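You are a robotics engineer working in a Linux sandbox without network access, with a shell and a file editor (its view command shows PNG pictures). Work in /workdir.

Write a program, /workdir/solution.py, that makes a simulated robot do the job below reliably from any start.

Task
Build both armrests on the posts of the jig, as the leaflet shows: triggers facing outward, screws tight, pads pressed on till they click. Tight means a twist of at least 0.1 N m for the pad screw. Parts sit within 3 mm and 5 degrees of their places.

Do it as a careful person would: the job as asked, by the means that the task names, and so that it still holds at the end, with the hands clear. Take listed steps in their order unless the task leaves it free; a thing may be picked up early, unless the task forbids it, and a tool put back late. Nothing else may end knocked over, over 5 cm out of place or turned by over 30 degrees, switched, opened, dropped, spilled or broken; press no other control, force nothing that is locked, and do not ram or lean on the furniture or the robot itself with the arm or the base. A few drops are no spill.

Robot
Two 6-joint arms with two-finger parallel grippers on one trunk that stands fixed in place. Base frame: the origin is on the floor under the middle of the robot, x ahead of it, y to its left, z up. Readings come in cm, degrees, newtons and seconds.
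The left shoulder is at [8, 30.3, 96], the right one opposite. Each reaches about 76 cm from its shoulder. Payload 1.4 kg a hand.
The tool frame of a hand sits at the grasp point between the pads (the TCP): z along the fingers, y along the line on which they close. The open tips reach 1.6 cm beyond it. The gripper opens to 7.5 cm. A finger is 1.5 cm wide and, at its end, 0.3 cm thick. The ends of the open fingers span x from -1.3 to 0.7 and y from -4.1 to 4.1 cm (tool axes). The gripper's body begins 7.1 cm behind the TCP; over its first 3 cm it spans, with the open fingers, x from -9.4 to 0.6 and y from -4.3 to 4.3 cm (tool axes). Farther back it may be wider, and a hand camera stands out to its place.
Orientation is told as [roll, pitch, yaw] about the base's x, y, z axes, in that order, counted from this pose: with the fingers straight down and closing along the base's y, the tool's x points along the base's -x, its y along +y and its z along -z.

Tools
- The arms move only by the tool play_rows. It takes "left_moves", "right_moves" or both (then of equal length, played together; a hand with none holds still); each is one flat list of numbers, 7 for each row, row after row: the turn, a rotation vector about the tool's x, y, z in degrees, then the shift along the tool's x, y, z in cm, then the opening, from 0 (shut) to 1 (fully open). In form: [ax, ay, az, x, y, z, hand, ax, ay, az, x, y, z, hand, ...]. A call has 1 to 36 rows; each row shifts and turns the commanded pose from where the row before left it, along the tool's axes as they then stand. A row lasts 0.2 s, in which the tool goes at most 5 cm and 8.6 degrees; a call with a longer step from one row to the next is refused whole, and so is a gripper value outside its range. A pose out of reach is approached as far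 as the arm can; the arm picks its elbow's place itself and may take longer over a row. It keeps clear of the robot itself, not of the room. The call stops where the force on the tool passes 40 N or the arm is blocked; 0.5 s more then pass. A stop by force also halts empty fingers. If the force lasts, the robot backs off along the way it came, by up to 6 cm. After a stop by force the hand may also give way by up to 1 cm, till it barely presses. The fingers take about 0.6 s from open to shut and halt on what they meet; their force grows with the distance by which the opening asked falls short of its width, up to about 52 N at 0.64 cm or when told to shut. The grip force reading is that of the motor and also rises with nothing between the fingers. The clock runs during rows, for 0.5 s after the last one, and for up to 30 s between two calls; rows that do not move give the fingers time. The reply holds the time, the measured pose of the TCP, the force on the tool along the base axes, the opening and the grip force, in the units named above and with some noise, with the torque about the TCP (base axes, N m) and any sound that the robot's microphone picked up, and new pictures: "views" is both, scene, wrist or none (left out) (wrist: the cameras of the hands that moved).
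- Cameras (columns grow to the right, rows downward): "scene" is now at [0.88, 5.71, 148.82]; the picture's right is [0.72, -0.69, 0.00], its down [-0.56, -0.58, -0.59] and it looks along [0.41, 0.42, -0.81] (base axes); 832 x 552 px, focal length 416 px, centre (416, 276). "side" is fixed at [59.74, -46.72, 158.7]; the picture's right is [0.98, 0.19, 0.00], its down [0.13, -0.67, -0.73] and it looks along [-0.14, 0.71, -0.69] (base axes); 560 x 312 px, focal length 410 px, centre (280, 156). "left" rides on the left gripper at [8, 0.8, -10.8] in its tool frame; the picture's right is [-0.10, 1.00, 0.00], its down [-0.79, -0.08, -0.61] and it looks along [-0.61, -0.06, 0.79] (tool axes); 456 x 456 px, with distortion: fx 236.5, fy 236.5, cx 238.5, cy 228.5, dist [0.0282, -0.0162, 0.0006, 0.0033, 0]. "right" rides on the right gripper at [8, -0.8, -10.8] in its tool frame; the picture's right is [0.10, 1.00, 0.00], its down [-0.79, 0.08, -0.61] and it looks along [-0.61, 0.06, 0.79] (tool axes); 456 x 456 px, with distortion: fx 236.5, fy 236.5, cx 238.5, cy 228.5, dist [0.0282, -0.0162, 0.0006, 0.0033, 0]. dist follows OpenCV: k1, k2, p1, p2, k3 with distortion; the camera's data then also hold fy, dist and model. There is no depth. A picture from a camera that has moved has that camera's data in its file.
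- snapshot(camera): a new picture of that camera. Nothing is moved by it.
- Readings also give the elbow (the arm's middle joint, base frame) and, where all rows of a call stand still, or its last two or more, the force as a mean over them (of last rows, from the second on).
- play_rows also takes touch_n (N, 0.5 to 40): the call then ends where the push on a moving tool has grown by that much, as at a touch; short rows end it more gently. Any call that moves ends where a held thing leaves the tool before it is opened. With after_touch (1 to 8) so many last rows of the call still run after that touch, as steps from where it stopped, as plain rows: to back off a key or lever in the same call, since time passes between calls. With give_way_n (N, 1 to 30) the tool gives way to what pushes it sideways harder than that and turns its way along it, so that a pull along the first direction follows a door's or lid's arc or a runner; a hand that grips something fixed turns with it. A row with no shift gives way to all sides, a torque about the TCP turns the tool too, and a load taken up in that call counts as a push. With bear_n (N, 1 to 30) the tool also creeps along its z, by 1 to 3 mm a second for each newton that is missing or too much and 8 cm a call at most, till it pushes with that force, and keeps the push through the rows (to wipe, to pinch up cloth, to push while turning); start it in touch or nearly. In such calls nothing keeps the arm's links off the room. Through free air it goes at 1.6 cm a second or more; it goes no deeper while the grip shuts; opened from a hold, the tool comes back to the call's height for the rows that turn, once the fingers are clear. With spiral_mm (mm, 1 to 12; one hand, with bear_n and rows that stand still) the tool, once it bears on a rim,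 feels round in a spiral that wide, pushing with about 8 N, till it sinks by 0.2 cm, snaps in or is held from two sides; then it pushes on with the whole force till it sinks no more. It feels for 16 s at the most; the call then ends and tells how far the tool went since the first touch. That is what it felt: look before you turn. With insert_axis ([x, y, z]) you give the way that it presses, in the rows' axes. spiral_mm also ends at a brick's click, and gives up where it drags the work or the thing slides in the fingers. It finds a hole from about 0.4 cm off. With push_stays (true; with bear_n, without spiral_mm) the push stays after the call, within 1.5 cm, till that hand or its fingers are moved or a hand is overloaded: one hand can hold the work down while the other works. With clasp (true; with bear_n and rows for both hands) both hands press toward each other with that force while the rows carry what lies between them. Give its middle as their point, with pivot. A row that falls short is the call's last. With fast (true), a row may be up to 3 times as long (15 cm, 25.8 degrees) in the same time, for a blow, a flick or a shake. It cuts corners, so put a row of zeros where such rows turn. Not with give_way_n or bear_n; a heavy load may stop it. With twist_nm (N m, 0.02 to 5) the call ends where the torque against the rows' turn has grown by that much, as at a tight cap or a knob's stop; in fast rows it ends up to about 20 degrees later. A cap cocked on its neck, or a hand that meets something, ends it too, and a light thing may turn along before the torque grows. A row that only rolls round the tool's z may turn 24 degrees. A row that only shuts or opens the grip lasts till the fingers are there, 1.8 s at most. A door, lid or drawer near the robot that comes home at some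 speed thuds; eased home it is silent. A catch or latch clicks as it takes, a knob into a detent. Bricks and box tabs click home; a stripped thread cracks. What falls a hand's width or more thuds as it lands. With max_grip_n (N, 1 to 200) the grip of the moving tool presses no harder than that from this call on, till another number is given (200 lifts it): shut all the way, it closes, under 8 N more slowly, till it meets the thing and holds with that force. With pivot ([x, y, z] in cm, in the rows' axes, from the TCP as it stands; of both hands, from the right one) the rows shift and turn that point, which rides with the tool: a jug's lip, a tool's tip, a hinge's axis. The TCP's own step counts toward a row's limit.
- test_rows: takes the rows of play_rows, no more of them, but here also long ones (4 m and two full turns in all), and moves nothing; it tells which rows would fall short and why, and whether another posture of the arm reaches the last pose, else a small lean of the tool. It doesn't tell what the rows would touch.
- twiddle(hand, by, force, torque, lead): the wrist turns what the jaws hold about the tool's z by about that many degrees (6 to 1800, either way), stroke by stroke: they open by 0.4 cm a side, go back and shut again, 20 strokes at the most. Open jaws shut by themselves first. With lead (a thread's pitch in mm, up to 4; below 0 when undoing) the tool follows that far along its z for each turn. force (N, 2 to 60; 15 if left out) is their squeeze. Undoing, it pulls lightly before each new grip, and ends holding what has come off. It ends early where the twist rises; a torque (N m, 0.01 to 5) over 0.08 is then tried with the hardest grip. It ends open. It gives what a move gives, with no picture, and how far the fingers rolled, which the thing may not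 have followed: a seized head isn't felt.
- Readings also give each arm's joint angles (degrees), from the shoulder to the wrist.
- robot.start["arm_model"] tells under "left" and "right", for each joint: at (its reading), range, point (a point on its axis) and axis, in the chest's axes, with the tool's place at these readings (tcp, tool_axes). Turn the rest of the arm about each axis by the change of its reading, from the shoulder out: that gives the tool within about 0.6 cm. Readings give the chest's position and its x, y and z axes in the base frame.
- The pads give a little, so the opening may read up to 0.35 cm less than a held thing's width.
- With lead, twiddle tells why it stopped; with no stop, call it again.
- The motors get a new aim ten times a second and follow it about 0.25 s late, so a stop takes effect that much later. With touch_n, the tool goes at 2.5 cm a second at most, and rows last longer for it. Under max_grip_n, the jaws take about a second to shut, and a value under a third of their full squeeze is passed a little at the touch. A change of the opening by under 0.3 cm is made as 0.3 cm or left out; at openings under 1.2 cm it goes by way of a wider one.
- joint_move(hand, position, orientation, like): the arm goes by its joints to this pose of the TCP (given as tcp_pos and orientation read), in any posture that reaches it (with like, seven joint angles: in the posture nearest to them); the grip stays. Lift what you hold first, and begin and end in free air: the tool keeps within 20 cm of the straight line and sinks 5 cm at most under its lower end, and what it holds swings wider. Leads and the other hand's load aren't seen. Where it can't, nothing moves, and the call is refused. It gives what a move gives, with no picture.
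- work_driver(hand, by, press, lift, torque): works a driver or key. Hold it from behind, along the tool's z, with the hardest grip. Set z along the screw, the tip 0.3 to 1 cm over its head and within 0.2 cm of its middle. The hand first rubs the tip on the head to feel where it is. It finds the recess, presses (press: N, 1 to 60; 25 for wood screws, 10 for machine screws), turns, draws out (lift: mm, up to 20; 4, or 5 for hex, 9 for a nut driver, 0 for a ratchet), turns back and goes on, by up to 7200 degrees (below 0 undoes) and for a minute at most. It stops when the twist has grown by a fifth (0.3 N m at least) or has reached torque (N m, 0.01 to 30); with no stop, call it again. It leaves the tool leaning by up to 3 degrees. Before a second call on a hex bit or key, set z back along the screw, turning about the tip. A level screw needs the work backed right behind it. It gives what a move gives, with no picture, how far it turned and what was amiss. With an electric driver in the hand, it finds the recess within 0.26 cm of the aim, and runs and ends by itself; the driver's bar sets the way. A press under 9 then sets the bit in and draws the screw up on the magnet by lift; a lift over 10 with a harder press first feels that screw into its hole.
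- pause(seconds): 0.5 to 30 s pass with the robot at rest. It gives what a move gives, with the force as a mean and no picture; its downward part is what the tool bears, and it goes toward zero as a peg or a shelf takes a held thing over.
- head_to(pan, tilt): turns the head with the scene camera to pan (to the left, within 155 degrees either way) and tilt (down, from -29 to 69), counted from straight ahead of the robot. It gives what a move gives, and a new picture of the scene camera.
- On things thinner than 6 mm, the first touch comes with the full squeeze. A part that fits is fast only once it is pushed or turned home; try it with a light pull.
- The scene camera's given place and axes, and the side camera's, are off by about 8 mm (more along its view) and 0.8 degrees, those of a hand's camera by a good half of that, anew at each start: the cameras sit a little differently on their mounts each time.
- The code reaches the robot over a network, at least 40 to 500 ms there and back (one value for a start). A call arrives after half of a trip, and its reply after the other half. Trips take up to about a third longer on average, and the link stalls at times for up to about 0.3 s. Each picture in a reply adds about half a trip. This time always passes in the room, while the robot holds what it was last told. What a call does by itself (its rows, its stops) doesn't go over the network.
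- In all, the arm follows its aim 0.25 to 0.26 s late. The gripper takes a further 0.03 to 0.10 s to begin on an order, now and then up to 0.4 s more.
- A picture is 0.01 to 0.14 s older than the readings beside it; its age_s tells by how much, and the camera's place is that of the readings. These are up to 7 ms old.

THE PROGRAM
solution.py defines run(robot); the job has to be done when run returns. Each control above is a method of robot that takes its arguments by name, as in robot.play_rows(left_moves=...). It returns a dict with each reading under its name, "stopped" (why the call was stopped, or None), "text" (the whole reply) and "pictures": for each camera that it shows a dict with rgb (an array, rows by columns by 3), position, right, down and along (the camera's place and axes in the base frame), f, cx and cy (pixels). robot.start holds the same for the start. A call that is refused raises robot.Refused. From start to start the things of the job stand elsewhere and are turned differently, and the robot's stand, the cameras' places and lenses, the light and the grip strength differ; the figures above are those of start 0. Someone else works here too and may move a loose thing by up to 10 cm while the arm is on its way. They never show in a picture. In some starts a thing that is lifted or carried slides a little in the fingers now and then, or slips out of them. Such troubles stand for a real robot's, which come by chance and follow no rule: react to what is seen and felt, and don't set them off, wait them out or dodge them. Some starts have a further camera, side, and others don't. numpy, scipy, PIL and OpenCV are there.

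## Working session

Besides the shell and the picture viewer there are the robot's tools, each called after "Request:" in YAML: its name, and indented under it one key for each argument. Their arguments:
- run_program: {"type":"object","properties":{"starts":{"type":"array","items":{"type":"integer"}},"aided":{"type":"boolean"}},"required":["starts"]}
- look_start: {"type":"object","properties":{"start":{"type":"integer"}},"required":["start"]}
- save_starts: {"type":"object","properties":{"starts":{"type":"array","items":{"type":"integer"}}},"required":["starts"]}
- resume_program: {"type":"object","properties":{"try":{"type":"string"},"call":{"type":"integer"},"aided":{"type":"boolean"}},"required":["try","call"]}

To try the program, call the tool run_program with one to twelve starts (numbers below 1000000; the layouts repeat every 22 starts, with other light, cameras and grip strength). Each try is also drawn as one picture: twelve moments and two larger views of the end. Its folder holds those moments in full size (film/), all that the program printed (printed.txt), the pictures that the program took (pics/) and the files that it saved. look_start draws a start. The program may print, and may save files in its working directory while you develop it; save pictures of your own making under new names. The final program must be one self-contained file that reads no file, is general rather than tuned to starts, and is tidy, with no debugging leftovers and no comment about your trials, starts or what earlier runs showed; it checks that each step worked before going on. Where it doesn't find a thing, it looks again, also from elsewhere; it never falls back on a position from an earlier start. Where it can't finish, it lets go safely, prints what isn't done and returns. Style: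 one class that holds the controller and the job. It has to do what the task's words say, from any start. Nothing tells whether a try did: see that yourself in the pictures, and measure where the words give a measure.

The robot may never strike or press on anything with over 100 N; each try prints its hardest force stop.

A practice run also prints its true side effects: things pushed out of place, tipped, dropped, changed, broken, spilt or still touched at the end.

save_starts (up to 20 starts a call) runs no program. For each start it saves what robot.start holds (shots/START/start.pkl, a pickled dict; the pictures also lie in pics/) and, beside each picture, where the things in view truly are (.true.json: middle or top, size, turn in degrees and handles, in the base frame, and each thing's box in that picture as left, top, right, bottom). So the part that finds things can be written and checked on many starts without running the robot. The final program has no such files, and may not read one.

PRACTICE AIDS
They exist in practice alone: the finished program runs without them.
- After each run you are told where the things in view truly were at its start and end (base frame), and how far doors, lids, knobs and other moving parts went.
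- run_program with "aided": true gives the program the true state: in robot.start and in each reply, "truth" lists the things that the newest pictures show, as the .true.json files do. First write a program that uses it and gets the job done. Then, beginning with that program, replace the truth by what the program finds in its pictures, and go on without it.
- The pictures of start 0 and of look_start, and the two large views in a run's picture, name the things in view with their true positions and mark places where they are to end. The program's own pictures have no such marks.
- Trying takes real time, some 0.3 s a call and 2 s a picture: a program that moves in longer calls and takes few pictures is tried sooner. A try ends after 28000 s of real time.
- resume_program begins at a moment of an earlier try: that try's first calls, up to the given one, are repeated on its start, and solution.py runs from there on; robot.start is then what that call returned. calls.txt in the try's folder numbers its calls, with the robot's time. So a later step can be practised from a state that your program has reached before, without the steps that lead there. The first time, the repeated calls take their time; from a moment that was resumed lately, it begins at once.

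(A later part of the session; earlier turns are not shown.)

View /workdir/v/a.png

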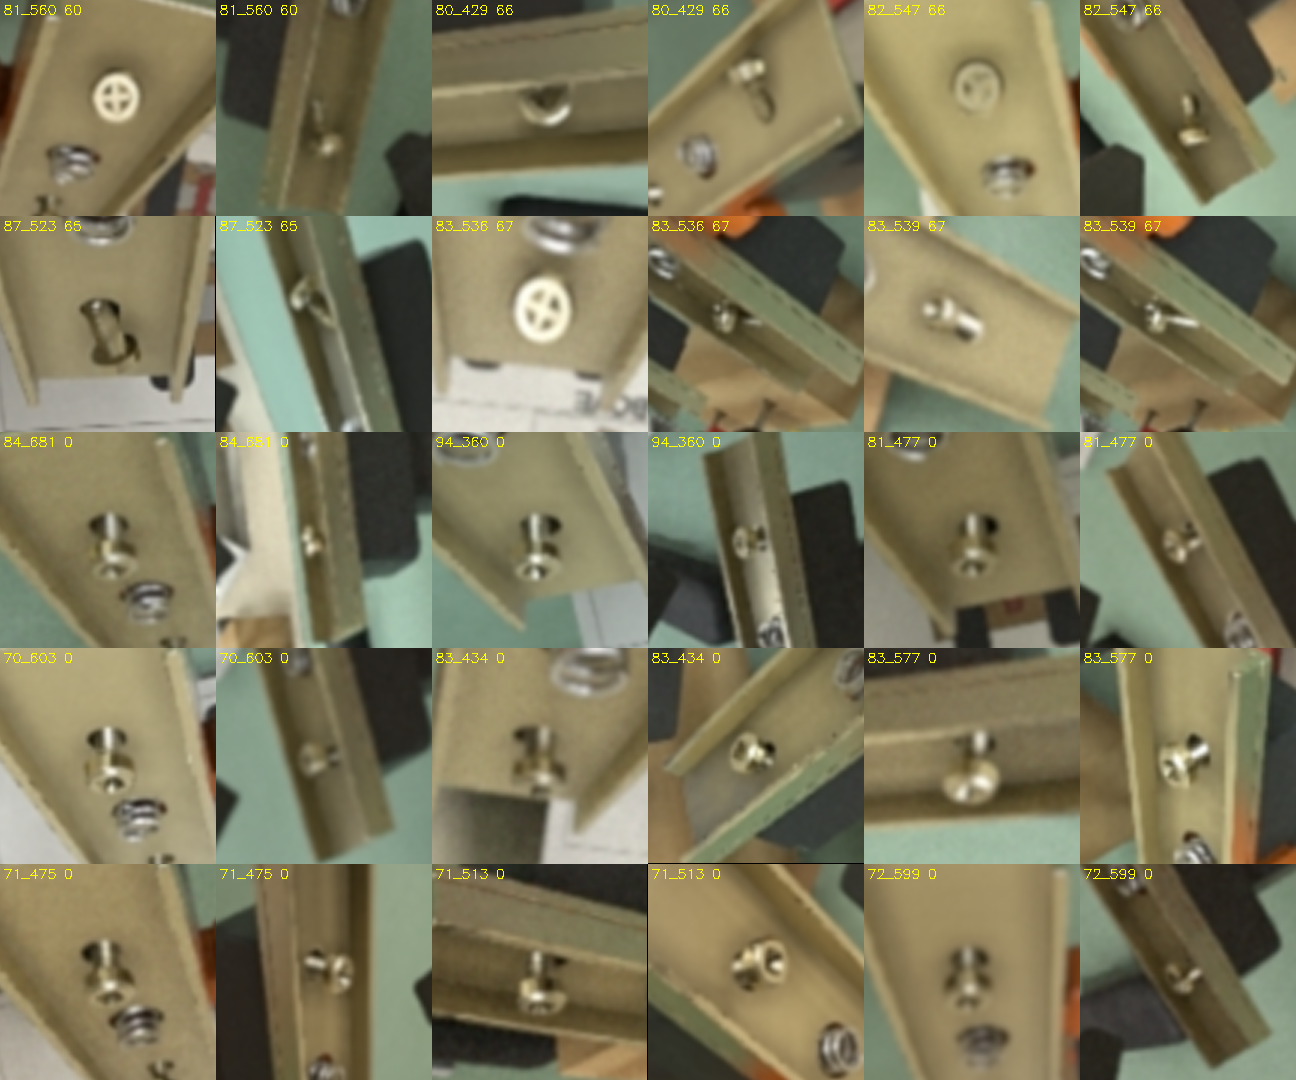

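```bash
cd /workdir && grep -n "def silhouettes" -A16 src/b4_detect.py; grep -n "def brightness" -A10 src/b4_detect.py;  grep -n "def in_view" -A8 src/b4_detect.py; sed -n 72,73p src/b2_models.py; grep -n "'plate'" -A4 src/b2_models.py | head -12; cat > t_in4.py <<'EOF'
from t_in2 import *
F=sorted(glob.glob('insp/*.pkl'))[::3]
for f in F:
    D,arm,seat,t,place,S=setup(f);t.pose=place@shift(z=.68);o=[]
    for a in (arm,D.other(arm)):
        keep=D.other(a).read;D.other(a).read=PARKED-D.other(a).offset
        for near,far in((11,16),(14,22)):
            q,rays=D.viewpoints(a,top_of(t),near,far);o.append('%3d %.2f'%(len(q),unit(rays)[:,2].max() if len(q) else 0))
        D.other(a).read=keep
    print(f[5:-4],place[:2,3].round(),arm.name[0],*o,sep=' | ')
EOF
python3 t_in4.py
```

```text
24:def silhouettes(view, items, margin):
25-    mask = np.zeros(view.rgb.shape[:2], np.uint8)
26-    for item in items:
27-        local = inv(world(view.camera)) @ world(item)
28-        for part in MODELS[item.kind]:
29-            corners = apply(local, part.points)
30-            if corners[:, 2].min() > 1:
31-                cv2.fillConvexPoly(mask, cv2.convexHull(pixels(view, corners).round().astype(np.int32)), 1)
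32-    return cv2.dilate(mask, np.ones((2 * margin + 1,) * 2))
33-
34-
35-def stencil(kind, pose, eye, middle, cell, half):
36-    """Weights that favour a part's silhouette, as the eye sees it on a level plane, and those of a band round it."""
37-    mask = np.zeros((2 * half + 1,) * 2, np.uint8)
38-    for part in MODELS[kind]:
39-        rays = apply(pose, part.points) - eye
40-        corners = (eye + rays * (middle[2] - eye[2]) / np.minimum(rays[:, 2:], -1) - middle)[:, :2] / cell + half
110:def brightness(view, pose, points):
111-    uv = project(view, apply(pose, points)).astype(np.float32)
112-    return cv2.remap(view.colour[..., 2], uv[None], None, cv2.INTER_LINEAR, borderMode=cv2.BORDER_REPLICATE)[0]
113-
114-
115-def turned_right(view, kind, pose):
116-    """Of a pose and its half turn, the one in which a column's slot or a trigger's cup lies where the picture has it."""
117-    def evidence(option):
118-        if kind == 'column':
119-            gap, wall = ([[x, y, 8.4] for x in (1.35, 1.5, 1.65) for y in ys] for ys in (np.linspace(-0.5, 0.5, 5), (-2, -1.6, 1.6, 2)))
120-        else:
134:def in_view(view, points, others, margin=0.5):
135-    uv = project(view, points)
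136-    inside = (uv > 30).all(1) & (uv < np.array(view.rgb.shape[1::-1]) - 30).all(1)
137-    return inside & ~hidden(points, world(view.camera)[:3, 3], [(item, margin) for item in others + view.robot_parts])
138-
139-
140-def clutter(view, plate, others):
141-    """How strongly something stands out against the floor of a plate, and where along the plate that is."""
142-    x, y = np.meshgrid(np.arange(-1.6, 1.65, 0.1), np.arange(-6.8, 6.85, 0.1))
    'screw': [piece(rod(0, 0, 0, 0.32, 0.47), disc(0, 0, 0.44, 0.2), outline='rim'),
              piece(rod(0, 0, -1.25, 0, 0.245), disc(0, 0, -1.4, 0.13), outline='rim')],
70:    'plate': [piece(prism(-1.98, 1.98, -7, 7, 0, 0.2)), piece(prism(-1.98, -1.78, -7, 7, 0, 1.08)), piece(prism(1.78, 1.98, -7, 7, 0, 1.08)),
71-              piece(disc(0, 0, 0.2, 0.72)), piece(disc(0, 3.6, 0.2, 0.41)), piece(disc(0, -3.6, 0.2, 0.41))],
72-    'screw': [piece(rod(0, 0, 0, 0.32, 0.47), disc(0, 0, 0.44, 0.2), outline='rim'),
73-              piece(rod(0, 0, -1.25, 0, 0.245), disc(0, 0, -1.4, 0.13), outline='rim')],
74-    'pad': [piece(PAD_TOP[PAD_TOP[:, 2] > 1], prism(-2.77, 2.77, -10.01, 10.01, 0, 0, 1.79))],
070_start67_0347 | [59.  5.] | l | 159 0.84 | 294 0.98 |  77 0.79 | 192 0.84
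070_start67_0564 | [51. -9.] | r | 226 0.99 | 402 1.00 | 206 0.83 | 312 0.93
070_start68_0580 | [53.  3.] | l | 265 0.96 | 382 0.98 | 200 0.98 | 334 0.95
070_start69_0430 | [60. 34.] | l | 192 0.92 | 317 0.97 |   0 0.00 |   7 0.24
070_start70_0565 | [65.  9.] | l | 205 0.92 | 341 0.92 |  50 0.51 | 188 0.79
070_start70_0671 | [58. -5.] | r | 288 0.99 | 409 0.99 | 203 0.96 | 328 0.94
070_start71_0475 | [53.  4.] | l | 278 0.98 | 415 1.00 | 242 0.93 | 343 0.95
070_start72_0599 | [52. 14.] | l | 224 0.99 | 391 0.96 | 159 0.84 | 288 0.88
070_start73_0464 | [62. -3.] | l | 167 0.94 | 296 0.95 | 110 0.93 | 229 0.98
070_start73_0641 | [ 54. -17.] | r | 269 1.00 | 409 0.99 | 190 0.88 | 300 0.87
070_start74_0528 | [ 58. -10.] | l | 154 0.88 | 271 0.93 | 143 0.90 | 273 0.97
070_start75_0547 | [ 61. -14.] | r | 186 0.92 | 334 0.94 |  22 0.40 |  97 0.83
070_start76_0525 | [59. -8.] | r | 171 0.84 | 296 0.98 |  77 0.67 | 183 0.81
070_start76_0648 | [52.  6.] | l | 252 0.96 | 398 0.98 | 211 0.97 | 339 0.99
073_start77_0500 | [59.  5.] | l | 178 0.83 | 289 0.95 | 121 0.76 | 241 0.96
073_start77_0618 | [52. -9.] | r | 306 1.00 | 427 0.98 | 207 0.95 | 323 0.92
073_start78_0530 | [ 59. -20.] | r | 212 0.98 | 384 0.99 |  88 0.69 | 256 0.86
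073_start79_0480 | [59.  0.] | r | 196 0.93 | 325 0.96 | 143 0.79 | 253 0.97
073_start80_0362 | [60. -4.] | r | 143 0.87 | 309 0.97 |  89 0.77 | 188 0.84
073_start81_0477 | [58.  3.] | l | 216 0.93 | 349 0.99 | 104 0.89 | 222 0.96
073_start81_0602 | [51.  3.] | r | 184 0.90 | 346 0.99 | 246 0.95 | 394 0.99
073_start82_0516 | [58. 14.] | l | 157 0.93 | 280 0.99 |  50 0.77 | 154 0.81
073_start83_0434 | [ 60. -11.] | r | 165 0.81 | 291 0.97 |  61 0.76 | 191 0.91
073_start83_0539 | [60.  3.] | r | 126 0.79 | 281 0.92 | 155 0.86 | 301 0.93
073_start84_0595 | [56. 35.] | l | 170 1.00 | 315 1.00 |   0 0.00 |  15 0.39
073_start85_0534 | [ 60. -10.] | r | 154 0.87 | 292 0.98 |  78 0.65 | 187 0.92
073_start85_0711 | [53.  4.] | r | 228 0.99 | 366 0.99 | 229 0.87 | 402 0.99
073_start87_0633 | [60. 13.] | l | 200 0.98 | 330 0.96 | 137 0.64 | 264 0.91
073_start92_0609 | [56. 10.] | l | 297 0.96 | 419 0.99 | 229 0.81 | 329 0.95
073_start94_0360 | [60. 14.] | l | 178 0.94 | 273 0.98 |  46 0.56 | 130 0.70
073_start94_0533 | [52. -0.] | r | 265 0.98 | 404 0.98 | 227 0.93 | 351 0.97
```

```bash
cd /workdir && cat src/e_plan.py; sed -n 150,168p src/a_geo.py; sed -n 35,75p src/b4_detect.py
```

```text
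    # ------------------------------------------------------------ choosing grasps

    def grasp_costs(self, arm, thing, tools, openings, rise):
        """The cost of each tool pose at a thing, to be reached from rise above; infinite where it is impossible."""
        low, high = inverse(arm, tools), inverse(arm, shift(z=rise) @ tools)
        room = np.minimum(joint_room(low), joint_room(high))
        costs = np.full(room.shape, np.inf)
        gaps = partial(self.clearance, arm, ignore=[thing], table=False, load=False, partner=False, sweep=rise)
        for opening in np.unique(openings):
            chosen = np.argwhere((room > 0) & (np.asarray(openings) == opening))
            for k in range(0, len(chosen), 150):
                at = tuple(chosen[k:k + 150].T)
                gap = gaps(low[at], opening)
                bare, tight = gap.copy(), abs(gap + 0.18) <= 0.3
                if tight.any():
                    bare[tight] = gaps(low[at][tight], opening, spare=0.6)
                tips = apply(tools[at], FINGER[:, :3])[..., 2].min(-1) - TABLE
                tilt = np.degrees(np.arccos(-tools[at][:, 2, 2]))
                cost = (0.08 * np.maximum(12 - room[at], 0) + 1.5 * np.maximum(0.9 - gap, 0) + 8 * np.maximum(0.12 - gap, 0)
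                        + 0.04 * np.maximum(62 - high[at][:, 2], 0) + 0.02 * np.maximum(tilt - 25, 0) + 0.003 * abs(low[at][:, 5]))
                costs[at] = np.where((bare > 0.12) & (tips > 0.03), cost, np.inf)
        return costs

    def pick_costs(self, thing, grasps):
        """The cost of taking a thing from where it lies, for each arm (rows) and grasp (columns)."""
        tools = thing.pose @ np.array([grasp.approach for grasp in grasps])
        level = np.where(abs(tools[:, 2, 1]) < 0.2, [grasp.cost for grasp in grasps], np.inf)
        return np.array([level + self.grasp_costs(arm, thing, tools, [grasp.opening for grasp in grasps], 3.5) for arm in self.arms.values()])

    def put_costs(self, arm, thing, poses, grasps, rise, release=False):
        """The cost of holding a thing at each pose (rows) with each grasp (columns)."""
        tools = shift(z=[release * grasp.release for grasp in grasps]) @ (np.array(poses)[:, None] @ [grasp.pose for grasp in grasps])
        return self.grasp_costs(arm, thing, tools, [grasp.width + 0.9 for grasp in grasps], rise)

    def best_pose(self, arm, poses, rise):
        """The index of the pose to which the arm best brings what it holds."""
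        costs = self.put_costs(arm, arm.held, poses, [grasp(inv(arm.grip), arm.width)], rise)[:, 0]
        if not np.isfinite(costs.min()):
            raise Trouble('the %s cannot be brought to a place' % arm.held.kind)
        return costs.argmin()

    def staging_poses(self, thing, rest=None):
        """Poses on free parts of the table where a thing can be put down to be gripped anew."""
        rest = RESTS[thing.kind][0][0] if rest is None else rest
        yaws = np.arange(0, 360, 15 if thing.kind == 'screw' else 30)
        spheres, boxes = box_beads(BOXES[thing.kind]), self.obstacles([thing])
        spots = []
        for x, y in itertools.product(np.arange(-32, -4, 4), np.arange(-28, 29, 4)):
            spot = apply(self.jig.pose, [x, y, 0])
            poses = flat(spot[0], spot[1], yaws) @ rest
            gaps = box_gap(place_beads(poses, spheres), *boxes)
            if spot[0] > 26 and (x < -16 or abs(y) > 20) and gaps.max() > 2.5:
                spots.append((min(gaps.mean(), 6), spot, poses[gaps > 2.5]))
        chosen = []
        for _, spot, poses in sorted(spots, key=first, reverse=True):
            if all(norm(spot - taken) > 7 for taken, _ in chosen):
                chosen.append((spot, poses))
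        if not chosen:
            raise Trouble('there is no room to put a %s down' % thing.kind)
        return np.concatenate([poses for _, poses in chosen])

    def choose_move(self, thing, seats, direct=True):
        """The first carry of the cheapest way to one of the seats, or for a fallen part onto its feet.

        Returns the arm, the grasp, and the seat or a pose on the table; None if no grasp serves."""
        grasps, arms, rest = GRASPS[thing.kind], list(self.arms.values()), None
        targets, rise = [seat.host.pose @ seat.offset for seat in seats], PARTS[thing.kind].entry + 1.5
        if has_fallen(thing):
            grasps = [grasp for grasp in TURNING_GRASPS[thing.kind] if abs(thing.pose[2] @ grasp.pose[:, 1]) < 0.2]
            targets, rise = [pose for rest in righted(thing) for pose in self.staging_poses(thing, rest)], 3.5
            rest, seats, direct = shift(*-top_of(thing)[:2], -TABLE) @ thing.pose, [], True
        pairs = list(itertools.product(arms, grasps))

        def table(poses, *rise):
            return np.hstack([self.put_costs(arm, thing, poses, grasps, *rise) for arm in arms])

        picks, puts = self.pick_costs(thing, grasps).ravel(), 2 * table(targets, rise, True)
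        picks += self.random.uniform(0, min(0.6 * self.setbacks, 2), len(picks))
        options = picks + puts + (0 if direct else np.inf)
        if not options.min() < puts.min() + 3:
            stages = self.staging_poses(thing, rest)
            staged = table(stages, 3.5)
            again = staged + [grasp.cost for _, grasp in pairs]
            onward = (again + puts.min(0)).min(1)
            onward = np.minimum(onward, 3 + (again + (staged + onward[:, None]).min(0)).min(1))
            if picks.min() > 1.2 and not has_fallen(thing):
                rough = list(twisted_grasps(thing))
                costs = self.pick_costs(thing, rough)
                best = [np.unravel_index(k, costs.shape) for k in np.argsort(costs.ravel())[:12]]
                pairs += [(arms[a], rough[g]) for a, g in best]
                picks = np.r_[picks, [costs[at] + 0.5 for at in best]]
                staged = np.hstack([staged] + [self.put_costs(arms[a], thing, stages, [rough[g]], 3.5) for a, g in best])
                options = np.pad(options, ((0, 0), (0, len(best))), constant_values=np.inf)
            options = np.vstack([options, picks + staged + onward[:, None] + 3])
            targets += list(stages)
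        if not np.isfinite(options.min()):
            return None
        row, column = np.unravel_index(options.argmin(), options.shape)
        return Record(arm=pairs[column][0], grasp=pairs[column][1], target=targets[row],
                      seat=seats[row] if row < len(seats) else None, cost=options.min())

    def ease_of_pick(self, thing):
        """The cost of the best grasp that gets a part off the table."""
        return self.pick_costs(thing, TURNING_GRASPS[thing.kind] if has_fallen(thing) else list(twisted_grasps(thing))).min()

    def choose_stroke(self, thing):
        """How to rake a part that no grasp gets at into the open: the arm, the first tool pose, the way, and where the part should end."""
        pose, boxes, spheres, options = thing.pose, self.obstacles([thing]), box_beads(BOXES[thing.kind]), []
        for spot, way, poses in strokes(thing):
            if from_shoulder(np.array([spot, spot + way])).max() < 75 and box_gap(np.r_[spot, 0][None], *boxes) > 0.3:
                gaps = box_gap(place_beads(poses, spheres), *boxes)
                if gaps.min() > min(gaps[0], 0.5) - 0.1:
                    remote = from_shoulder(apply(poses[-1], spheres[:, :3])).min()
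                    options.append((self.random.uniform(0, 8) + max(remote, 58), remote, spot, way, poses[-1]))
        ranked, found = [], []
        for _, remote, spot, way, thing.pose in sorted(options, key=first)[:150]:
            cost = min(self.ease_of_pick(thing), 7 + 0.5 * max(remote - 60, 0))
            ranked.append((cost + 0.15 * norm(way) + self.random.uniform(0, 0.3 * thing.tries), spot, way, thing.pose))
        thing.pose = pose
        for cost, spot, way, outcome in sorted(ranked, key=first):
            if len(found) < 12:
                for arm in self.arms.values():
                    gap, tool = self.poke(arm, thing, spot, way)
                    if gap > 0.03:
                        found.append((cost - 5 * gap, arm, tool, way, outcome))
        if not found:
            raise Trouble('no hand gets at the %s' % thing.kind)
        return min(found, key=first)[1:]

    def poke(self, arm, thing, spot, way):
        """The pose in which the shut fingertips come down on a spot and go along a way with the most room; returns the room too."""
        outward = np.degrees(np.arctan2(spot[1] - 30 * arm.side, spot[0] - 6))
        lowest, highest = np.array([[outward - 70, 0, -130, -0.35], [outward + 70, 80, 130, 0.35]])
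        guesses = self.random.uniform(lowest, highest, (6000, 4))
        for spread in (0.06, 0.04, 0.03, 0.02, 0.01, 0.01):
            heading, tilt, roll, aside = guesses.T
            tools = rot(Z, heading) @ rot(Y, -tilt) @ FINGERS_DOWN @ rot(Z, roll) @ shift(*np.negative(FINGER_ENDS))
            spots = spot + np.outer(aside, np.cross(unit(way), [0, 0, 1]))
            spots[:, 2] -= apply(tools, list(itertools.product((0.65, -0.45), (0.3, -0.3), [1.55])))[..., 2].min(-1)
            tools = shift(*spots.T) @ tools
            q = inverse(arm, shift(*np.array([[0, 0, 3], [0, 0, 0], way / 2, way, way + [0, 0, 3]]).T) @ tools[:, None])
            room = joint_room(q).min(1)
            chosen = np.nonzero(room > 0)[0][:300]
            if not len(chosen):
                return 0, None
            gaps = partial(self.clearance, arm, opening=0, partner=False, spare=0.4)
            gap = np.min([gaps(q[chosen, k], ignore=[thing] * (k > 1)) for k in range(5)], 0)
            merits = np.minimum(gap, 0.4) + 0.01 * np.minimum(room[chosen], 10) - 0.002 * tilt[chosen] - 0.1 * abs(aside[chosen])
            best = guesses[chosen[np.argsort(-merits)[:10]]]
            guesses = np.vstack([best, *self.random.normal(best, spread * (highest - lowest), (15, *best.shape))]).clip(lowest, highest)
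        return min(gap[merits.argmax()], 0.4), tools[chosen[merits.argmax()]]
    room = np.minimum(q - LIMITS[:, 0], LIMITS[:, 1] - q) - [0, 0, 8, 0, 0, 0]
    return np.nan_to_num(room.min(-1), nan=-99)


def beads(a, b, count, radius):
    return np.c_[np.linspace(a, b, count), np.full(count, radius)]


def finger_beads():
    """Points on one shut finger; its thickness grows along y."""
    levels = np.r_[1.55, 1.1, np.arange(0.8, -1.4, -0.3), -1.8, -3.3, -4.5, -5.1, -6.6]
    known = [-5.1, -4.5, -3.3, -1.8, -0.9, 0, 1.55]
    backs = np.interp(levels, known, [-9.4, -7, -5, -3.3, -2.5, -1.75, -0.45])
    thick = np.interp(levels, known, [2.2, 2.0, 1.55, 1.1, 0.8, 0.55, 0.3])
    return np.vstack([beads([0.65, y, z], [back, y, z], int(2 + (0.65 - back) / 2.2), np.clip(-0.15 * (z + 1.5), 0, 0.7))
                      for z, back, t in zip(levels, backs, thick) for y in (0, t)])


FINGER = finger_beads()
def stencil(kind, pose, eye, middle, cell, half):
    """Weights that favour a part's silhouette, as the eye sees it on a level plane, and those of a band round it."""
    mask = np.zeros((2 * half + 1,) * 2, np.uint8)
    for part in MODELS[kind]:
        rays = apply(pose, part.points) - eye
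        corners = (eye + rays * (middle[2] - eye[2]) / np.minimum(rays[:, 2:], -1) - middle)[:, :2] / cell + half
        cv2.fillConvexPoly(mask, cv2.convexHull((16 * corners).round().astype(np.int32)), 1, shift=4)
    band = cv2.dilate(mask, cv2.getStructuringElement(cv2.MORPH_ELLIPSE, (9, 9))) - cv2.dilate(mask, np.ones((3, 3)))
    return np.float32(mask / mask.sum()), np.float32(band / max(band.sum(), 1))


def detect(view, kind, known, centre, reach, count, rests):
    """The likeliest poses of a kind of part on the table near a place, in one of some rests, as (score, pose), best first."""
    cell, eye = LOOKS[kind][2], world(view.camera)[:3, 3]
    corners = np.vstack([part.points for part in MODELS[kind]])
    size = np.ptp(corners, axis=0)
    height = TABLE + (0.4 if kind == 'screw' else size[2] / 2)
    half = int(0.75 * size.max() / cell) + 6
    steps = np.arange(-int(reach / cell) - 2 * half, int(reach / cell) + 2 * half + 1) * cell
    spots = np.dstack([*np.meshgrid(centre[0] + steps, centre[1] + steps), np.full((len(steps),) * 2, height)])
    uv = project(view, spots.reshape(-1, 3)).reshape(len(steps), -1, 2).astype(np.float32)
    covered = silhouettes(view, known + view.robot_parts, 2) > 0
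    alike = likeness(view.colour, kind)
    busy = np.maximum(alike, (0.9 if kind in SHINY else 0.5) * np.clip(view.colour[..., 0] / 0.15, 0, 1))
    busy *= np.clip((view.colour[..., 1] - YELLOW) / 0.2, 0, 1) if kind in SHINY else 1
    alike, busy = (cv2.remap(np.float32(np.where(covered, 0.15, layer)), uv, None, cv2.INTER_LINEAR, borderValue=0.15)
                   for layer in (alike, busy))
    width = np.sqrt(size.min() * size.max()) / cell
    blobs = cv2.GaussianBlur(alike, (0, 0), 0.3 * width) - cv2.GaussianBlur(busy, (0, 0), 0.9 * width)
    blobs[norm(spots[..., :2] - centre[:2]) > reach] = 0

    def match(at, rest, yaw, slack):
        window = tuple(slice(k - half - slack, k + half + slack + 1) for k in at)
        inside, band = stencil(kind, flat(*spots[at][:2], yaw) @ rest, eye, spots[at], cell, half)
        scores = cv2.matchTemplate(alike[window], inside, cv2.TM_CCORR) - cv2.matchTemplate(busy[window], band, cv2.TM_CCORR)
        _, score, _, place = cv2.minMaxLoc(scores)
        return score, (at[0] + place[1] - slack, at[1] + place[0] - slack), rest, yaw

    found = []
    for _ in range(count):
        seed = np.unravel_index(blobs.argmax(), blobs.shape)
```

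```bash
cd /workdir && cat > rel_code.py <<'EOF'
D.hoist(arm,FINGERTIPS,.7);D.note('miss',D.miss(arm,seat));D.release(arm,[0,0,3.5]);show('up');D.park(D.other(arm))
pickle.dump({k:v for k,v in vars(D).items() if k not in('robot','log','marks','out','t0','reply','troubles')},open('state_lying.pkl','wb'))
for p,h,count in ((post,hole,6),(post,-hole,3),(D.posts[0],3.6,3),(D.posts[0],-3.6,3)):
    s=D.seats('screw',p,h)[0];place=s.host.pose@s.offset
    for k in range(count):
        q,rays=D.viewpoints(arm,place[:3,3]+[0,0,1.2],13,21)
        j=np.argmax(unit(rays)[:,2]-.008*norm(rays)+D.random.uniform(0,.15,len(q)))
        v=D.go_and_look(arm,q[j])
        pickle.dump(dict(view=v,things=D.things,plate=p.parts['plate'],place=place,thing=thing,truth=D.reply.get('truth')),open('top_%d_%d_%d.pkl'%(p.side,h,k),'wb'))
        D.note('TOP',p.side,h,unit(rays)[j,2],norm(rays[j]))
EOF
```

```text
(no output)
```

Request:
resume_program:
  try: "073_start81"
  call: 556
  aided: true

```text
start 81: the program ran to its end; ended at 1766 s after 27 calls; force stops 0; side effects: none; picture: runs/080_start81/film.png
truly, at the start (base frame, cm): arm column middle [53.0, 12.6, 78.2], turned -160.0 degrees; height trigger middle [28.6, 18.0, 74.8], turned -32.0 degrees; trigger spring middle [37.9, 25.6, 74.9], turned 23.0 degrees; pad plate middle [51.2, 24.0, 74.5], turned -90.0 degrees; arm column middle [44.3, -20.6, 78.2], turned 93.0 degrees; height trigger middle [31.6, -25.9, 74.8], turned 36.0 degrees; trigger spring middle [32.3, -20.9, 74.9], turned 37.0 degrees; pad plate middle [53.4, -29.0, 74.5], turned -87.0 degrees; pad screw middle [59.8, -19.1, 74.4], turned -14.0 degrees; pad screw middle [48.5, 3.3, 74.4], turned 9.0 degrees; arm pad middle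 [53.7, 39.2, 75.4], turned -43.0 degrees; pad screw middle [46.9, 23.7, 74.7], turned 77.0 degrees; pad screw middle [37.8, -15.6, 74.4], turned 172.0 degrees; arm pad middle [40.6, -40.0, 75.4], turned -109.0 degrees; short gas lift middle [36.6, 71.5, 84.1], turned -90.0 degrees; cross screwdriver middle [55.5, 70.2, 84.1], turned -90.0 degrees
truly, at the end (base frame, cm): arm column middle [55.6, -10.1, 81.7], turned -90.0 degrees; height trigger middle [55.5, -11.4, 85.1], turned -90.0 degrees; trigger spring middle [55.6, 4.1, 85.8], turned -7.0 degrees; pad plate middle [55.7, 4.1, 86.4], turned -89.0 degrees; arm column middle [55.6, 4.0, 81.7], turned 91.0 degrees; height trigger middle [55.6, 5.4, 85.1], turned 91.0 degrees; trigger spring middle [55.5, -10.1, 85.8], turned -17.0 degrees; pad plate middle [55.5, -10.1, 86.4], turned -90.0 degrees; pad screw middle [59.2, 4.0, 86.3], turned -174.0 degrees; pad screw middle [59.2, -10.1, 86.3], turned -173.0 degrees; arm pad middle [53.7, 39.2, 75.4], turned -43.0 degrees; pad screw middle [27.8, -10.8, 74.4], turned -153.0 degrees; pad screw middle [52.0, -10.0, 86.3], turned 176.0 degrees; arm pad middle [40.6, -40.0, 75.4], turned -109.0 degrees; electric cross screwdriver middle [70.0, -18.8, 89.9], turned -90.0 degrees; way bar (green end pushed in: it drives in; red: o middle [69.5, -18.8, 84.8], slid to 0.5 (shut -0.5, open 0.5)
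truly, parts that move: way bar (green end pushed in: it drives in; red: o slides from -5 (shut) to 5 (open) mm: 5 at the start, 5 to 5 on the way, 5 at the end; electric cross screwdriver shaft turns from 0 (shut) to 360 (open) degrees: 0 at the start, 0 to 0 on the way, 0 at the end
```

```bash
cd /workdir && sh rr.sh
```

```text
559 miss [-0.00 -0.06 1.44]
563 SHOW up tips [50 -11 91] w 1.44 [] [('pla', [55.5, -10.1, 86.4], -90.0, 0), ('scr', [59.2, -10.1, 86.3], -173.0, 0), ('scr', [52.0, -10.0, 86.3], 176.0, 0)]
565 TOP -1 -3.60 0.96 18.99
566 TOP -1 -3.60 0.99 18.13
567 TOP -1 -3.60 0.97 17.13
568 TOP -1 -3.60 0.99 14.36
569 TOP -1 -3.60 0.99 15.92
570 TOP -1 -3.60 0.95 16.53
572 TOP -1 3.60 0.91 19.40
574 TOP -1 3.60 0.92 15.84
576 TOP -1 3.60 0.99 15.26
577 TOP 1 3.60 0.99 19.11
578 TOP 1 3.60 0.93 18.59
579 TOP 1 3.60 0.94 18.27
580 TOP 1 -3.60 0.91 17.81
582 TOP 1 -3.60 0.87 18.76
583 TOP 1 -3.60 0.91 19.98
583 END t=1766 real=73 cpu=7
```

```bash
cd /workdir && python3 - <<'EOF'
s=open('rel_code.py').read().split('\n')
s[0]="D.hoist(arm,FINGERTIPS,.3);D.line(arm,shift(-.7,.15,0.05)@D.tool(arm),learn=0);D.note('miss',D.miss(arm,seat));show('aside');D.release(arm,[0,0,3.5]);show('up');D.park(D.other(arm))"
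s[2]="for p,h,count in ((post,hole,7),):"
open('rel_code.py','w').write('\n'.join(s))
EOF
```

```text
(no output)
```

Request:
resume_program:
  try: "073_start81"
  call: 556
  aided: true

```text
start 81: the program ran to its end; ended at 1720 s after 17 calls; force stops 0; side effects: none; picture: runs/081_start81/film.png
truly, at the start (base frame, cm): arm column middle [53.0, 12.6, 78.2], turned -160.0 degrees; height trigger middle [28.6, 18.0, 74.8], turned -32.0 degrees; trigger spring middle [37.9, 25.6, 74.9], turned 23.0 degrees; pad plate middle [51.2, 24.0, 74.5], turned -90.0 degrees; arm column middle [44.3, -20.6, 78.2], turned 93.0 degrees; height trigger middle [31.6, -25.9, 74.8], turned 36.0 degrees; trigger spring middle [32.3, -20.9, 74.9], turned 37.0 degrees; pad plate middle [53.4, -29.0, 74.5], turned -87.0 degrees; pad screw middle [59.8, -19.1, 74.4], turned -14.0 degrees; pad screw middle [48.5, 3.3, 74.4], turned 9.0 degrees; arm pad middle [53.7, 39.2, 75.4], turned -43.0 degrees; pad screw middle [46.9, 23.7, 74.7], turned 77.0 degrees; pad screw middle [37.8, -15.6, 74.4], turned 172.0 degrees; arm pad middle [40.6, -40.0, 75.4], turned -109.0 degrees; short gas lift middle [36.6, 71.5, 84.1], turned -90.0 degrees; cross screwdriver middle [55.5, 70.2, 84.1], turned -90.0 degrees
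truly, at the end (base frame, cm): arm column middle [55.6, -10.1, 81.7], turned -90.0 degrees; height trigger middle [55.5, -11.4, 85.1], turned -90.0 degrees; trigger spring middle [55.6, 4.1, 85.8], turned -7.0 degrees; pad plate middle [55.7, 4.1, 86.4], turned -89.0 degrees; arm column middle [55.6, 4.0, 81.7], turned 91.0 degrees; height trigger middle [55.6, 5.4, 85.1], turned 91.0 degrees; trigger spring middle [55.5, -10.1, 85.8], turned -16.0 degrees; pad plate middle [55.4, -10.1, 86.4], turned -90.0 degrees; pad screw middle [59.2, 4.0, 86.3], turned -174.0 degrees; pad screw middle [59.2, -10.1, 86.3], turned -173.0 degrees; arm pad middle [53.7, 39.2, 75.4], turned -43.0 degrees; pad screw middle [27.8, -10.8, 74.4], turned -153.0 degrees; pad screw middle [52.2, -9.9, 86.5], turned 129.0 degrees; arm pad middle [40.6, -40.0, 75.4], turned -109.0 degrees; electric cross screwdriver middle [70.0, -18.8, 89.9], turned -90.0 degrees; cross screwdriver middle [70.0, -27.3, 84.1], turned -90.0 degrees
truly, parts that move: way bar (green end pushed in: it drives in; red: o slides from -5 (shut) to 5 (open) mm: 5 at the start, 5 to 5 on the way, 5 at the end; electric cross screwdriver shaft turns from 0 (shut) to 360 (open) degrees: 0 at the start, 0 to 0 on the way, 0 at the end
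```

```bash
cd /workdir && sh rr.sh; cat > t_top.py <<'EOF'
from devb import *
from vis0 import tile
def prep(f):
    c=pickle.load(open(f,'rb'));v=c['view'];others=[t for t in c['things'] if t is not c['thing']]
    fixed=[t for t in others if not t.loose and t.kind in('jig','column','trigger','plate')]
    c['res']=fit([(v,t) for t in fixed],others,(5,4,3,2,2),6);c['others']=others;c['share']=c['res'][fixed.index(c['plate'])]
    return c
if __name__=='__main__':
    ims=[];lab=[]
    for f in sorted(sum((glob.glob('runs/%s_*/top_*.pkl'%a) for a in sys.argv[1:]),[])):
        c=prep(f);v=c['view'];ims.append(overlay(v,[c['plate']],box=around(v,c['place'][:3,3],36),sc=2.5,gam=.9));lab.append(f[5:8]+f.split('top')[1][:-4]+' %.2f'%c['share'][1])
    tile(ims,8,labels=lab)
EOF
python3 t_top.py 080 081
```

```text
558 miss [0.03 -0.46 1.21]
560 SHOW aside tips [50 -11 88] w 0.96 [] [('pla', [55.4, -10.1, 86.4], -90.0, 0), ('scr', [59.2, -10.1, 86.3], -173.0, 0), ('scr', [51.6, -10.1, 86.9], 175.0, 2)]
564 SHOW up tips [50 -11 91] w 1.44 [] [('pla', [55.4, -10.1, 86.4], -90.0, 0), ('scr', [59.2, -10.1, 86.3], -173.0, 0), ('scr', [52.2, -9.9, 86.5], 129.0, 66)]
566 TOP -1 -3.60 0.97 18.90
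567 TOP -1 -3.60 0.99 18.13
568 TOP -1 -3.60 0.98 18.29
569 TOP -1 -3.60 0.99 14.36
571 TOP -1 -3.60 0.92 15.09
572 TOP -1 -3.60 0.99 16.05
573 TOP -1 -3.60 0.93 14.47
573 END t=1720 real=45 cpu=4
```

View /workdir/v/a.png

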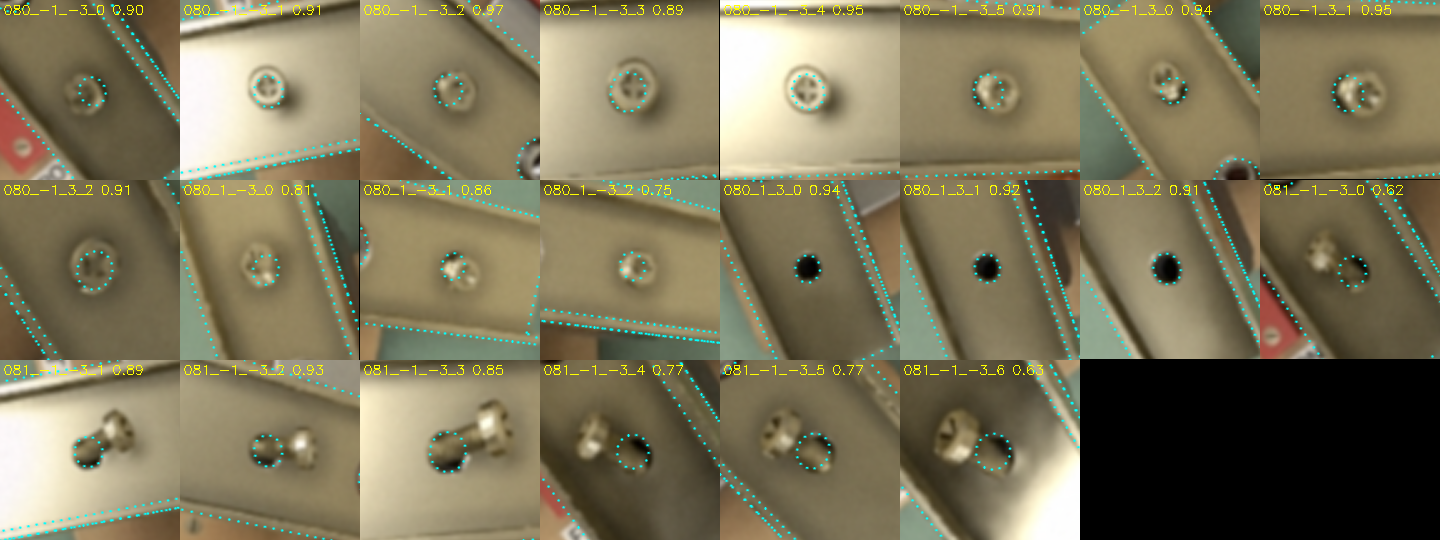

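```bash
cd /workdir && cat > t_top2.py <<'EOF'
from t_top import *
SCREW_LEANING = rot(Y, 65) @ shift(z=1.35)
def feats(view, hole):
    x, y = np.meshgrid(*[np.arange(-2.2, 2.25, 0.1)] * 2)
    grey = brightness(view, hole, np.c_[x.ravel(), y.ravel(), np.zeros(x.size)]).reshape(x.shape)
    grey = grey - np.median(grey, axis=0)
    detail = np.minimum(abs(grey - cv2.GaussianBlur(grey, (0, 0), 2)), 0.15)
    eye = apply(inv(hole), world(view.camera)[:3, 3])
    def at(pose):
        head = apply(pose, [0, 0, 0.2]);spot = eye + (head - eye) * eye[2] / (eye[2] - head[2])
        return detail[np.hypot(x - spot[0], y - spot[1]) < 0.5].mean()
    ring = [at(rot(Z, a) @ SCREW_LEANING) for a in range(0, 360, 5)]
    return at(shift(z=.68)), max(ring), 5 * np.argmax(ring), np.percentile(grey[np.hypot(x, y) < .3], 70), detail
if __name__=='__main__':
    ims=[];lab=[]
    for f in sorted(sum((glob.glob('runs/%s_*/top_*.pkl'%a) for a in sys.argv[1:]),[])):
        c=prep(f);P=c['plate'].pose;hole=min((P@shift(0,s*3.6,.2) for s in(1,-1)),key=lambda h:norm(h[:3,3]-c['place'][:3,3]))
        r=feats(c['view'],hole);print(f[5:8],f.split('top')[1],'%.3f %.3f %d %.2f'%r[:4],'%.0f'%((r[2]+yaw_of(hole))%360))
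EOF
python3 t_top2.py 080 081
```

```text
080 _-1_-3_0.pkl 0.101 0.031 25 0.12 114
080 _-1_-3_1.pkl 0.102 0.046 260 -0.00 349
080 _-1_-3_2.pkl 0.087 0.015 340 0.03 69
080 _-1_-3_3.pkl 0.096 0.024 250 0.03 339
080 _-1_-3_4.pkl 0.092 0.038 30 -0.11 119
080 _-1_-3_5.pkl 0.103 0.015 20 0.23 109
080 _-1_3_0.pkl 0.107 0.011 175 0.25 264
080 _-1_3_1.pkl 0.117 0.013 160 0.32 249
080 _-1_3_2.pkl 0.095 0.029 175 -0.13 264
080 _1_-3_0.pkl 0.071 0.017 105 0.08 196
080 _1_-3_1.pkl 0.077 0.012 105 0.32 196
080 _1_-3_2.pkl 0.083 0.015 35 0.18 126
080 _1_3_0.pkl 0.144 0.018 275 -1.73 6
080 _1_3_1.pkl 0.122 0.020 15 -1.50 106
080 _1_3_2.pkl 0.123 0.040 335 -1.72 66
081 _-1_-3_0.pkl 0.076 0.060 295 -0.19 24
081 _-1_-3_1.pkl 0.095 0.087 285 -0.35 14
081 _-1_-3_2.pkl 0.103 0.051 295 -0.31 24
081 _-1_-3_3.pkl 0.113 0.074 295 -0.19 24
081 _-1_-3_4.pkl 0.085 0.075 300 -0.13 29
081 _-1_-3_5.pkl 0.116 0.059 295 -0.04 24
081 _-1_-3_6.pkl 0.082 0.098 285 -0.09 14
```

```bash
cd /workdir && cat > t_cut2.py <<'EOF'
# steep views of standing screws, from the measuring pictures of later steps
from off2 import *
import re
out=[]
for d in sorted(glob.glob('runs/070_*')+glob.glob('runs/073_*')):
    r=d[5:];N=[l.split() for l in open('runs/%s/notes.txt'%r) if l[:1].isdigit()]
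    if not any(w[1:3]==['INSERTED','screw'] for w in N): continue
    L=readlog(r);ck=None;last=-99;count=0
    for w in N:
        if w[1]=='CHECKPOINT' and w[2].isdigit(): ck=w[2]
        n=int(w[0]) if w[0].isdigit() else 0
        if w[1]=='measured' and n>last+12 and count<14:
            D=load('runs/%s/state_%s.pkl'%(r,ck));D.note=lambda *a,**k:None
            if not any(h in p.parts for p in D.posts for h in holes(p)): continue
            if any('pad' in p.parts for p in D.posts): break
            restore(D,L,n,[n-1,n]);last=n
            for h in D.reply['pictures']:
                if h not in SIDES or L[n][3][h]['held']: continue
                v=D.views(D.arms[h])[0];eye=world(v.camera)[:3,3];others=[t for t in D.things if not t.loose and t.kind!='driver'];done=False
                o=D.other(D.arms[h]);s=L[n][3][o.name]
                if s['held']: others.append(body(s['held'],D.tool(o)@s['grip']))
                for p in D.posts:
                    for hole in holes(p):
                        if 'plate' not in p.parts: continue
                        seat=D.seats('screw',p,hole)[0];place=seat.host.pose@seat.offset;ray=eye-place[:3,3]
                        ring=apply(place,disc(0,0,1.2,1.5)[::3])
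                        if unit(ray)[2]>.8 and norm(ray)<25 and in_view(v,ring,[t for t in others if t.kind not in('plate','screw','column','spring','trigger') or t is others[-1] and s['held']],.3).all():
                            if not done: fixed=[t for t in others if t.kind in('jig','column','trigger','plate')];res=fit([(v,t) for t in fixed],others,(5,4,3,2,2),6);done=True
                            T=L[n][2].get('truth',[])+L[n-1][2].get('truth',[]);C=[x for x in T if x['name']=='arm column' and x['centre'][2]>81]
                            if not C: continue
                            col=min(C,key=lambda x:norm(np.array(x['centre'][:2])-seat.host.pose[:2,3]));spot=np.array(col['centre'][:2])+(place-seat.host.pose)[:2,3]
                            S=[x for x in T if x['name']=='pad screw' and norm(x['centre'][:2]-spot)<2.5 and 85<x['centre'][2]]
                            P=p.parts['plate'].pose;H=min((P@shift(0,k*3.6,.2) for k in(1,-1)),key=lambda h:norm(h[:3,3]-place[:3,3]))
                            out.append(dict(tag='%s@%d'%(r[:3]+'_'+r[-2:],n),view=Record(colour=np.float32(v.colour),camera=body('block',world(v.camera)),focal=v.focal,centre=v.centre,dist=v.dist),hole=H,truth=S and (S[0]['centre'][2],S[0]['tilt'],np.round(S[0]['centre'][:2]-spot,1)),steep=unit(ray)[2],dist=norm(ray),share=res[fixed.index(p.parts['plate'])]));count+=1
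    del L
pickle.dump(out,open('tops.pkl','wb'));print(len(out))
EOF
time python3 t_cut2.py
```

```text
77
real	1m0.019s
user	0m44.946s
sys	0m7.888s
```

```bash
cd /workdir && cat > t_top3.py <<'EOF'
from t_top import *
if not os.path.exists('tops2.pkl'):
    A=pickle.load(open('tops.pkl','rb'))
    for a in A: a['d']=a.pop('dist')
    for f in sorted(glob.glob('runs/08[01]_*/top_*.pkl')):
        c=prep(f);P=c['plate'].pose;v=c['view'];hole=min((P@shift(0,s*3.6,.2) for s in(1,-1)),key=lambda h:norm(h[:3,3]-c['place'][:3,3]));ray=world(v.camera)[:3,3]-hole[:3,3]
        A.append(dict(tag=f[5:8]+f.split('top')[1][:-4],view=Record(colour=np.float32(v.colour),camera=body('block',world(v.camera)),focal=v.focal,centre=v.centre,dist=v.dist),hole=hole,truth=(86.5,66) if '081' in f else [] if '_1_3_' in f and '_-1_3' not in f else (86.3,0),steep=unit(ray)[2],d=norm(ray),share=c['share']))
    pickle.dump(A,open('tops2.pkl','wb'))
A=pickle.load(open('tops2.pkl','rb'))
def feats(view, hole, sig=2, rad=.5, cap=.15, margin=.15, z=1.35):
    x, y = np.meshgrid(*[np.arange(-2.2, 2.25, 0.1)] * 2)
    grey = brightness(view, hole, np.c_[x.ravel(), y.ravel(), np.zeros(x.size)]).reshape(x.shape)
    grey = grey - np.median(grey, axis=0)
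    detail = np.minimum(abs(grey - cv2.GaussianBlur(grey, (0, 0), sig)), cap)
    eye = apply(inv(hole), world(view.camera)[:3, 3])
    def away(pose):
        head = apply(pose, [0, 0, 0.2]);spot = eye + (head - eye) * eye[2] / (eye[2] - head[2])
        return np.hypot(x - spot[0], y - spot[1])
    free=(away(shift(z=.68))>.5+margin)&(np.hypot(x,y)>.41+margin)
    ring = [(detail*free)[away(rot(Z, a) @ rot(Y, 65) @ shift(z=z))<rad].mean() for a in range(0, 360, 5)]
    return detail[away(shift(z=.68))<rad].mean(), max(ring), 5 * np.argmax(ring), np.percentile(grey[np.hypot(x, y) < .3], 70), detail,grey
if __name__=='__main__':
    cls=np.array([0 if not a['truth'] else 2 if a['truth'][1]>20 else 1 for a in A]);print(np.bincount(cls))
    for sig,rad,cap,margin in itertools.product((1,1.5,2.5),(.35,.5),(.06,.15),(.15,.3)):
        R=np.array([feats(a['view'],a['hole'],sig,rad,cap,margin)[:4] for a in A])
        s,l=np.sort(R[cls<2,1]),np.sort(R[cls==2,1]);print(sig,rad,cap,margin,'stand',np.round(s[[-1,-2,-4,-8,-40]]*1000),'lying',np.round(l[[0,1,2,3,-1]]*1000),'ratio %.2f'%(l[1]/s[-3]))
    R=np.array([feats(a['view'],a['hole'])[:4] for a in A]);print('hole grey',np.sort(R[cls==0,3])[-5:],np.sort(R[cls>0,3])[:5])
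EOF
python3 t_top3.py
```

```text
[18 64 17]
1 0.35 0.06 0.15 stand [55. 49. 46. 41. 15.] lying [22. 28. 33. 34. 52.] ratio 0.58
1 0.35 0.06 0.3 stand [55. 49. 46. 41. 15.] lying [22. 28. 33. 34. 52.] ratio 0.58
1 0.35 0.15 0.15 stand [93. 74. 58. 51. 16.] lying [28. 33. 46. 46. 89.] ratio 0.54
1 0.35 0.15 0.3 stand [93. 74. 58. 51. 16.] lying [28. 33. 46. 46. 89.] ratio 0.54
1 0.5 0.06 0.15 stand [51. 45. 40. 36. 14.] lying [22. 26. 30. 31. 51.] ratio 0.63
1 0.5 0.06 0.3 stand [51. 45. 40. 36. 14.] lying [22. 26. 30. 31. 51.] ratio 0.63
1 0.5 0.15 0.15 stand [79. 56. 51. 43. 15.] lying [27. 31. 40. 41. 90.] ratio 0.57
1 0.5 0.15 0.3 stand [79. 56. 51. 43. 14.] lying [27. 31. 40. 41. 90.] ratio 0.57
1.5 0.35 0.06 0.15 stand [60. 59. 57. 53. 21.] lying [31. 39. 40. 41. 57.] ratio 0.69
1.5 0.35 0.06 0.3 stand [60. 59. 57. 53. 20.] lying [31. 39. 40. 41. 57.] ratio 0.69
1.5 0.35 0.15 0.15 stand [119. 104.  94.  83.  22.] lying [ 42.  49.  54.  64. 123.] ratio 0.48
1.5 0.35 0.15 0.3 stand [119. 104.  94.  83.  22.] lying [ 42.  49.  54.  64. 123.] ratio 0.48
1.5 0.5 0.06 0.15 stand [56. 53. 51. 48. 19.] lying [28. 33. 35. 38. 55.] ratio 0.63
1.5 0.5 0.06 0.3 stand [56. 53. 51. 48. 19.] lying [28. 33. 35. 38. 55.] ratio 0.63
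1.5 0.5 0.15 0.15 stand [104.  85.  79.  72.  21.] lying [ 38.  47.  53.  60. 117.] ratio 0.57
1.5 0.5 0.15 0.3 stand [104.  85.  79.  72.  21.] lying [ 38.  47.  53.  60. 117.] ratio 0.57
2.5 0.35 0.06 0.15 stand [60. 60. 60. 57. 30.] lying [48. 49. 49. 51. 59.] ratio 0.81
2.5 0.35 0.06 0.3 stand [60. 60. 60. 57. 30.] lying [48. 49. 49. 51. 59.] ratio 0.81
2.5 0.35 0.15 0.15 stand [145. 130. 130. 123.  34.] lying [ 69.  70.  80.  95. 140.] ratio 0.54
2.5 0.35 0.15 0.3 stand [145. 130. 130. 123.  33.] lying [ 69.  70.  80.  95. 140.] ratio 0.54
2.5 0.5 0.06 0.15 stand [59. 58. 57. 56. 29.] lying [41. 42. 44. 47. 58.] ratio 0.72
2.5 0.5 0.06 0.3 stand [59. 58. 57. 56. 29.] lying [41. 42. 44. 47. 58.] ratio 0.72
2.5 0.5 0.15 0.15 stand [127. 119. 117. 110.  33.] lying [ 63.  65.  70.  82. 139.] ratio 0.55
2.5 0.5 0.15 0.3 stand [127. 119. 117. 110.  32.] lying [ 63.  65.  70.  82. 139.] ratio 0.55
hole grey [-1.27 -1.22 -1.18 -0.03 -0.02] [-1.31 -1.19 -1.19 -1.14 -1.13]
```

```bash
cd /workdir && cat > t_top4.py <<'EOF'
from t_top3 import *
R=[(feats(a['view'],a['hole'],1.5,.5,.15,.15),a) for a in A]
cls=lambda a:0 if not a['truth'] else 2 if a['truth'][1]>20 else 1
S=sorted([r for r in R if cls(r[1])<2],key=lambda r:-r[0][1])[:16]+sorted([r for r in R if cls(r[1])==2],key=lambda r:r[0][1])[:8]+sorted([r for r in R if cls(r[1])>0],key=lambda r:r[0][3])[:6]+sorted([r for r in R if cls(r[1])==0],key=lambda r:-r[0][3])[:2]
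ims=[cv2.resize(np.uint8(np.clip(128+110*r[5],0,255)),(170,170),interpolation=cv2.INTER_CUBIC)[...,None].repeat(3,2) for r,a in S]
tile(ims,8,labels=['%d %.0f %.2f %.0f %.2f'%(cls(a),1000*r[1],a['steep'],a['d'],a['share'][1]) for r,a in S]);print([a['tag'] for r,a in S])
EOF
python3 t_top4.py
```

```text
['073_77@726', '070_72@1228', '070_72@1110', '070_72@1241', '070_72@1265', '070_72@1110', '070_72@1125', '073_87@1362', '070_72@1228', '070_72@1152', '073_87@1320', '070_72@900', '073_82@1854', '073_83@1317', '070_71@453', '073_81@1717', '081_-1_-3_2', '081_-1_-3_0', '081_-1_-3_5', '081_-1_-3_3', '081_-1_-3_4', '073_82@1119', '073_81@710', '081_-1_-3_1', '073_83@1302', '073_81@1441', '073_82@1119', '073_82@1323', '073_82@931', '073_81@1627', '070_72@1110', '070_72@1228']
```

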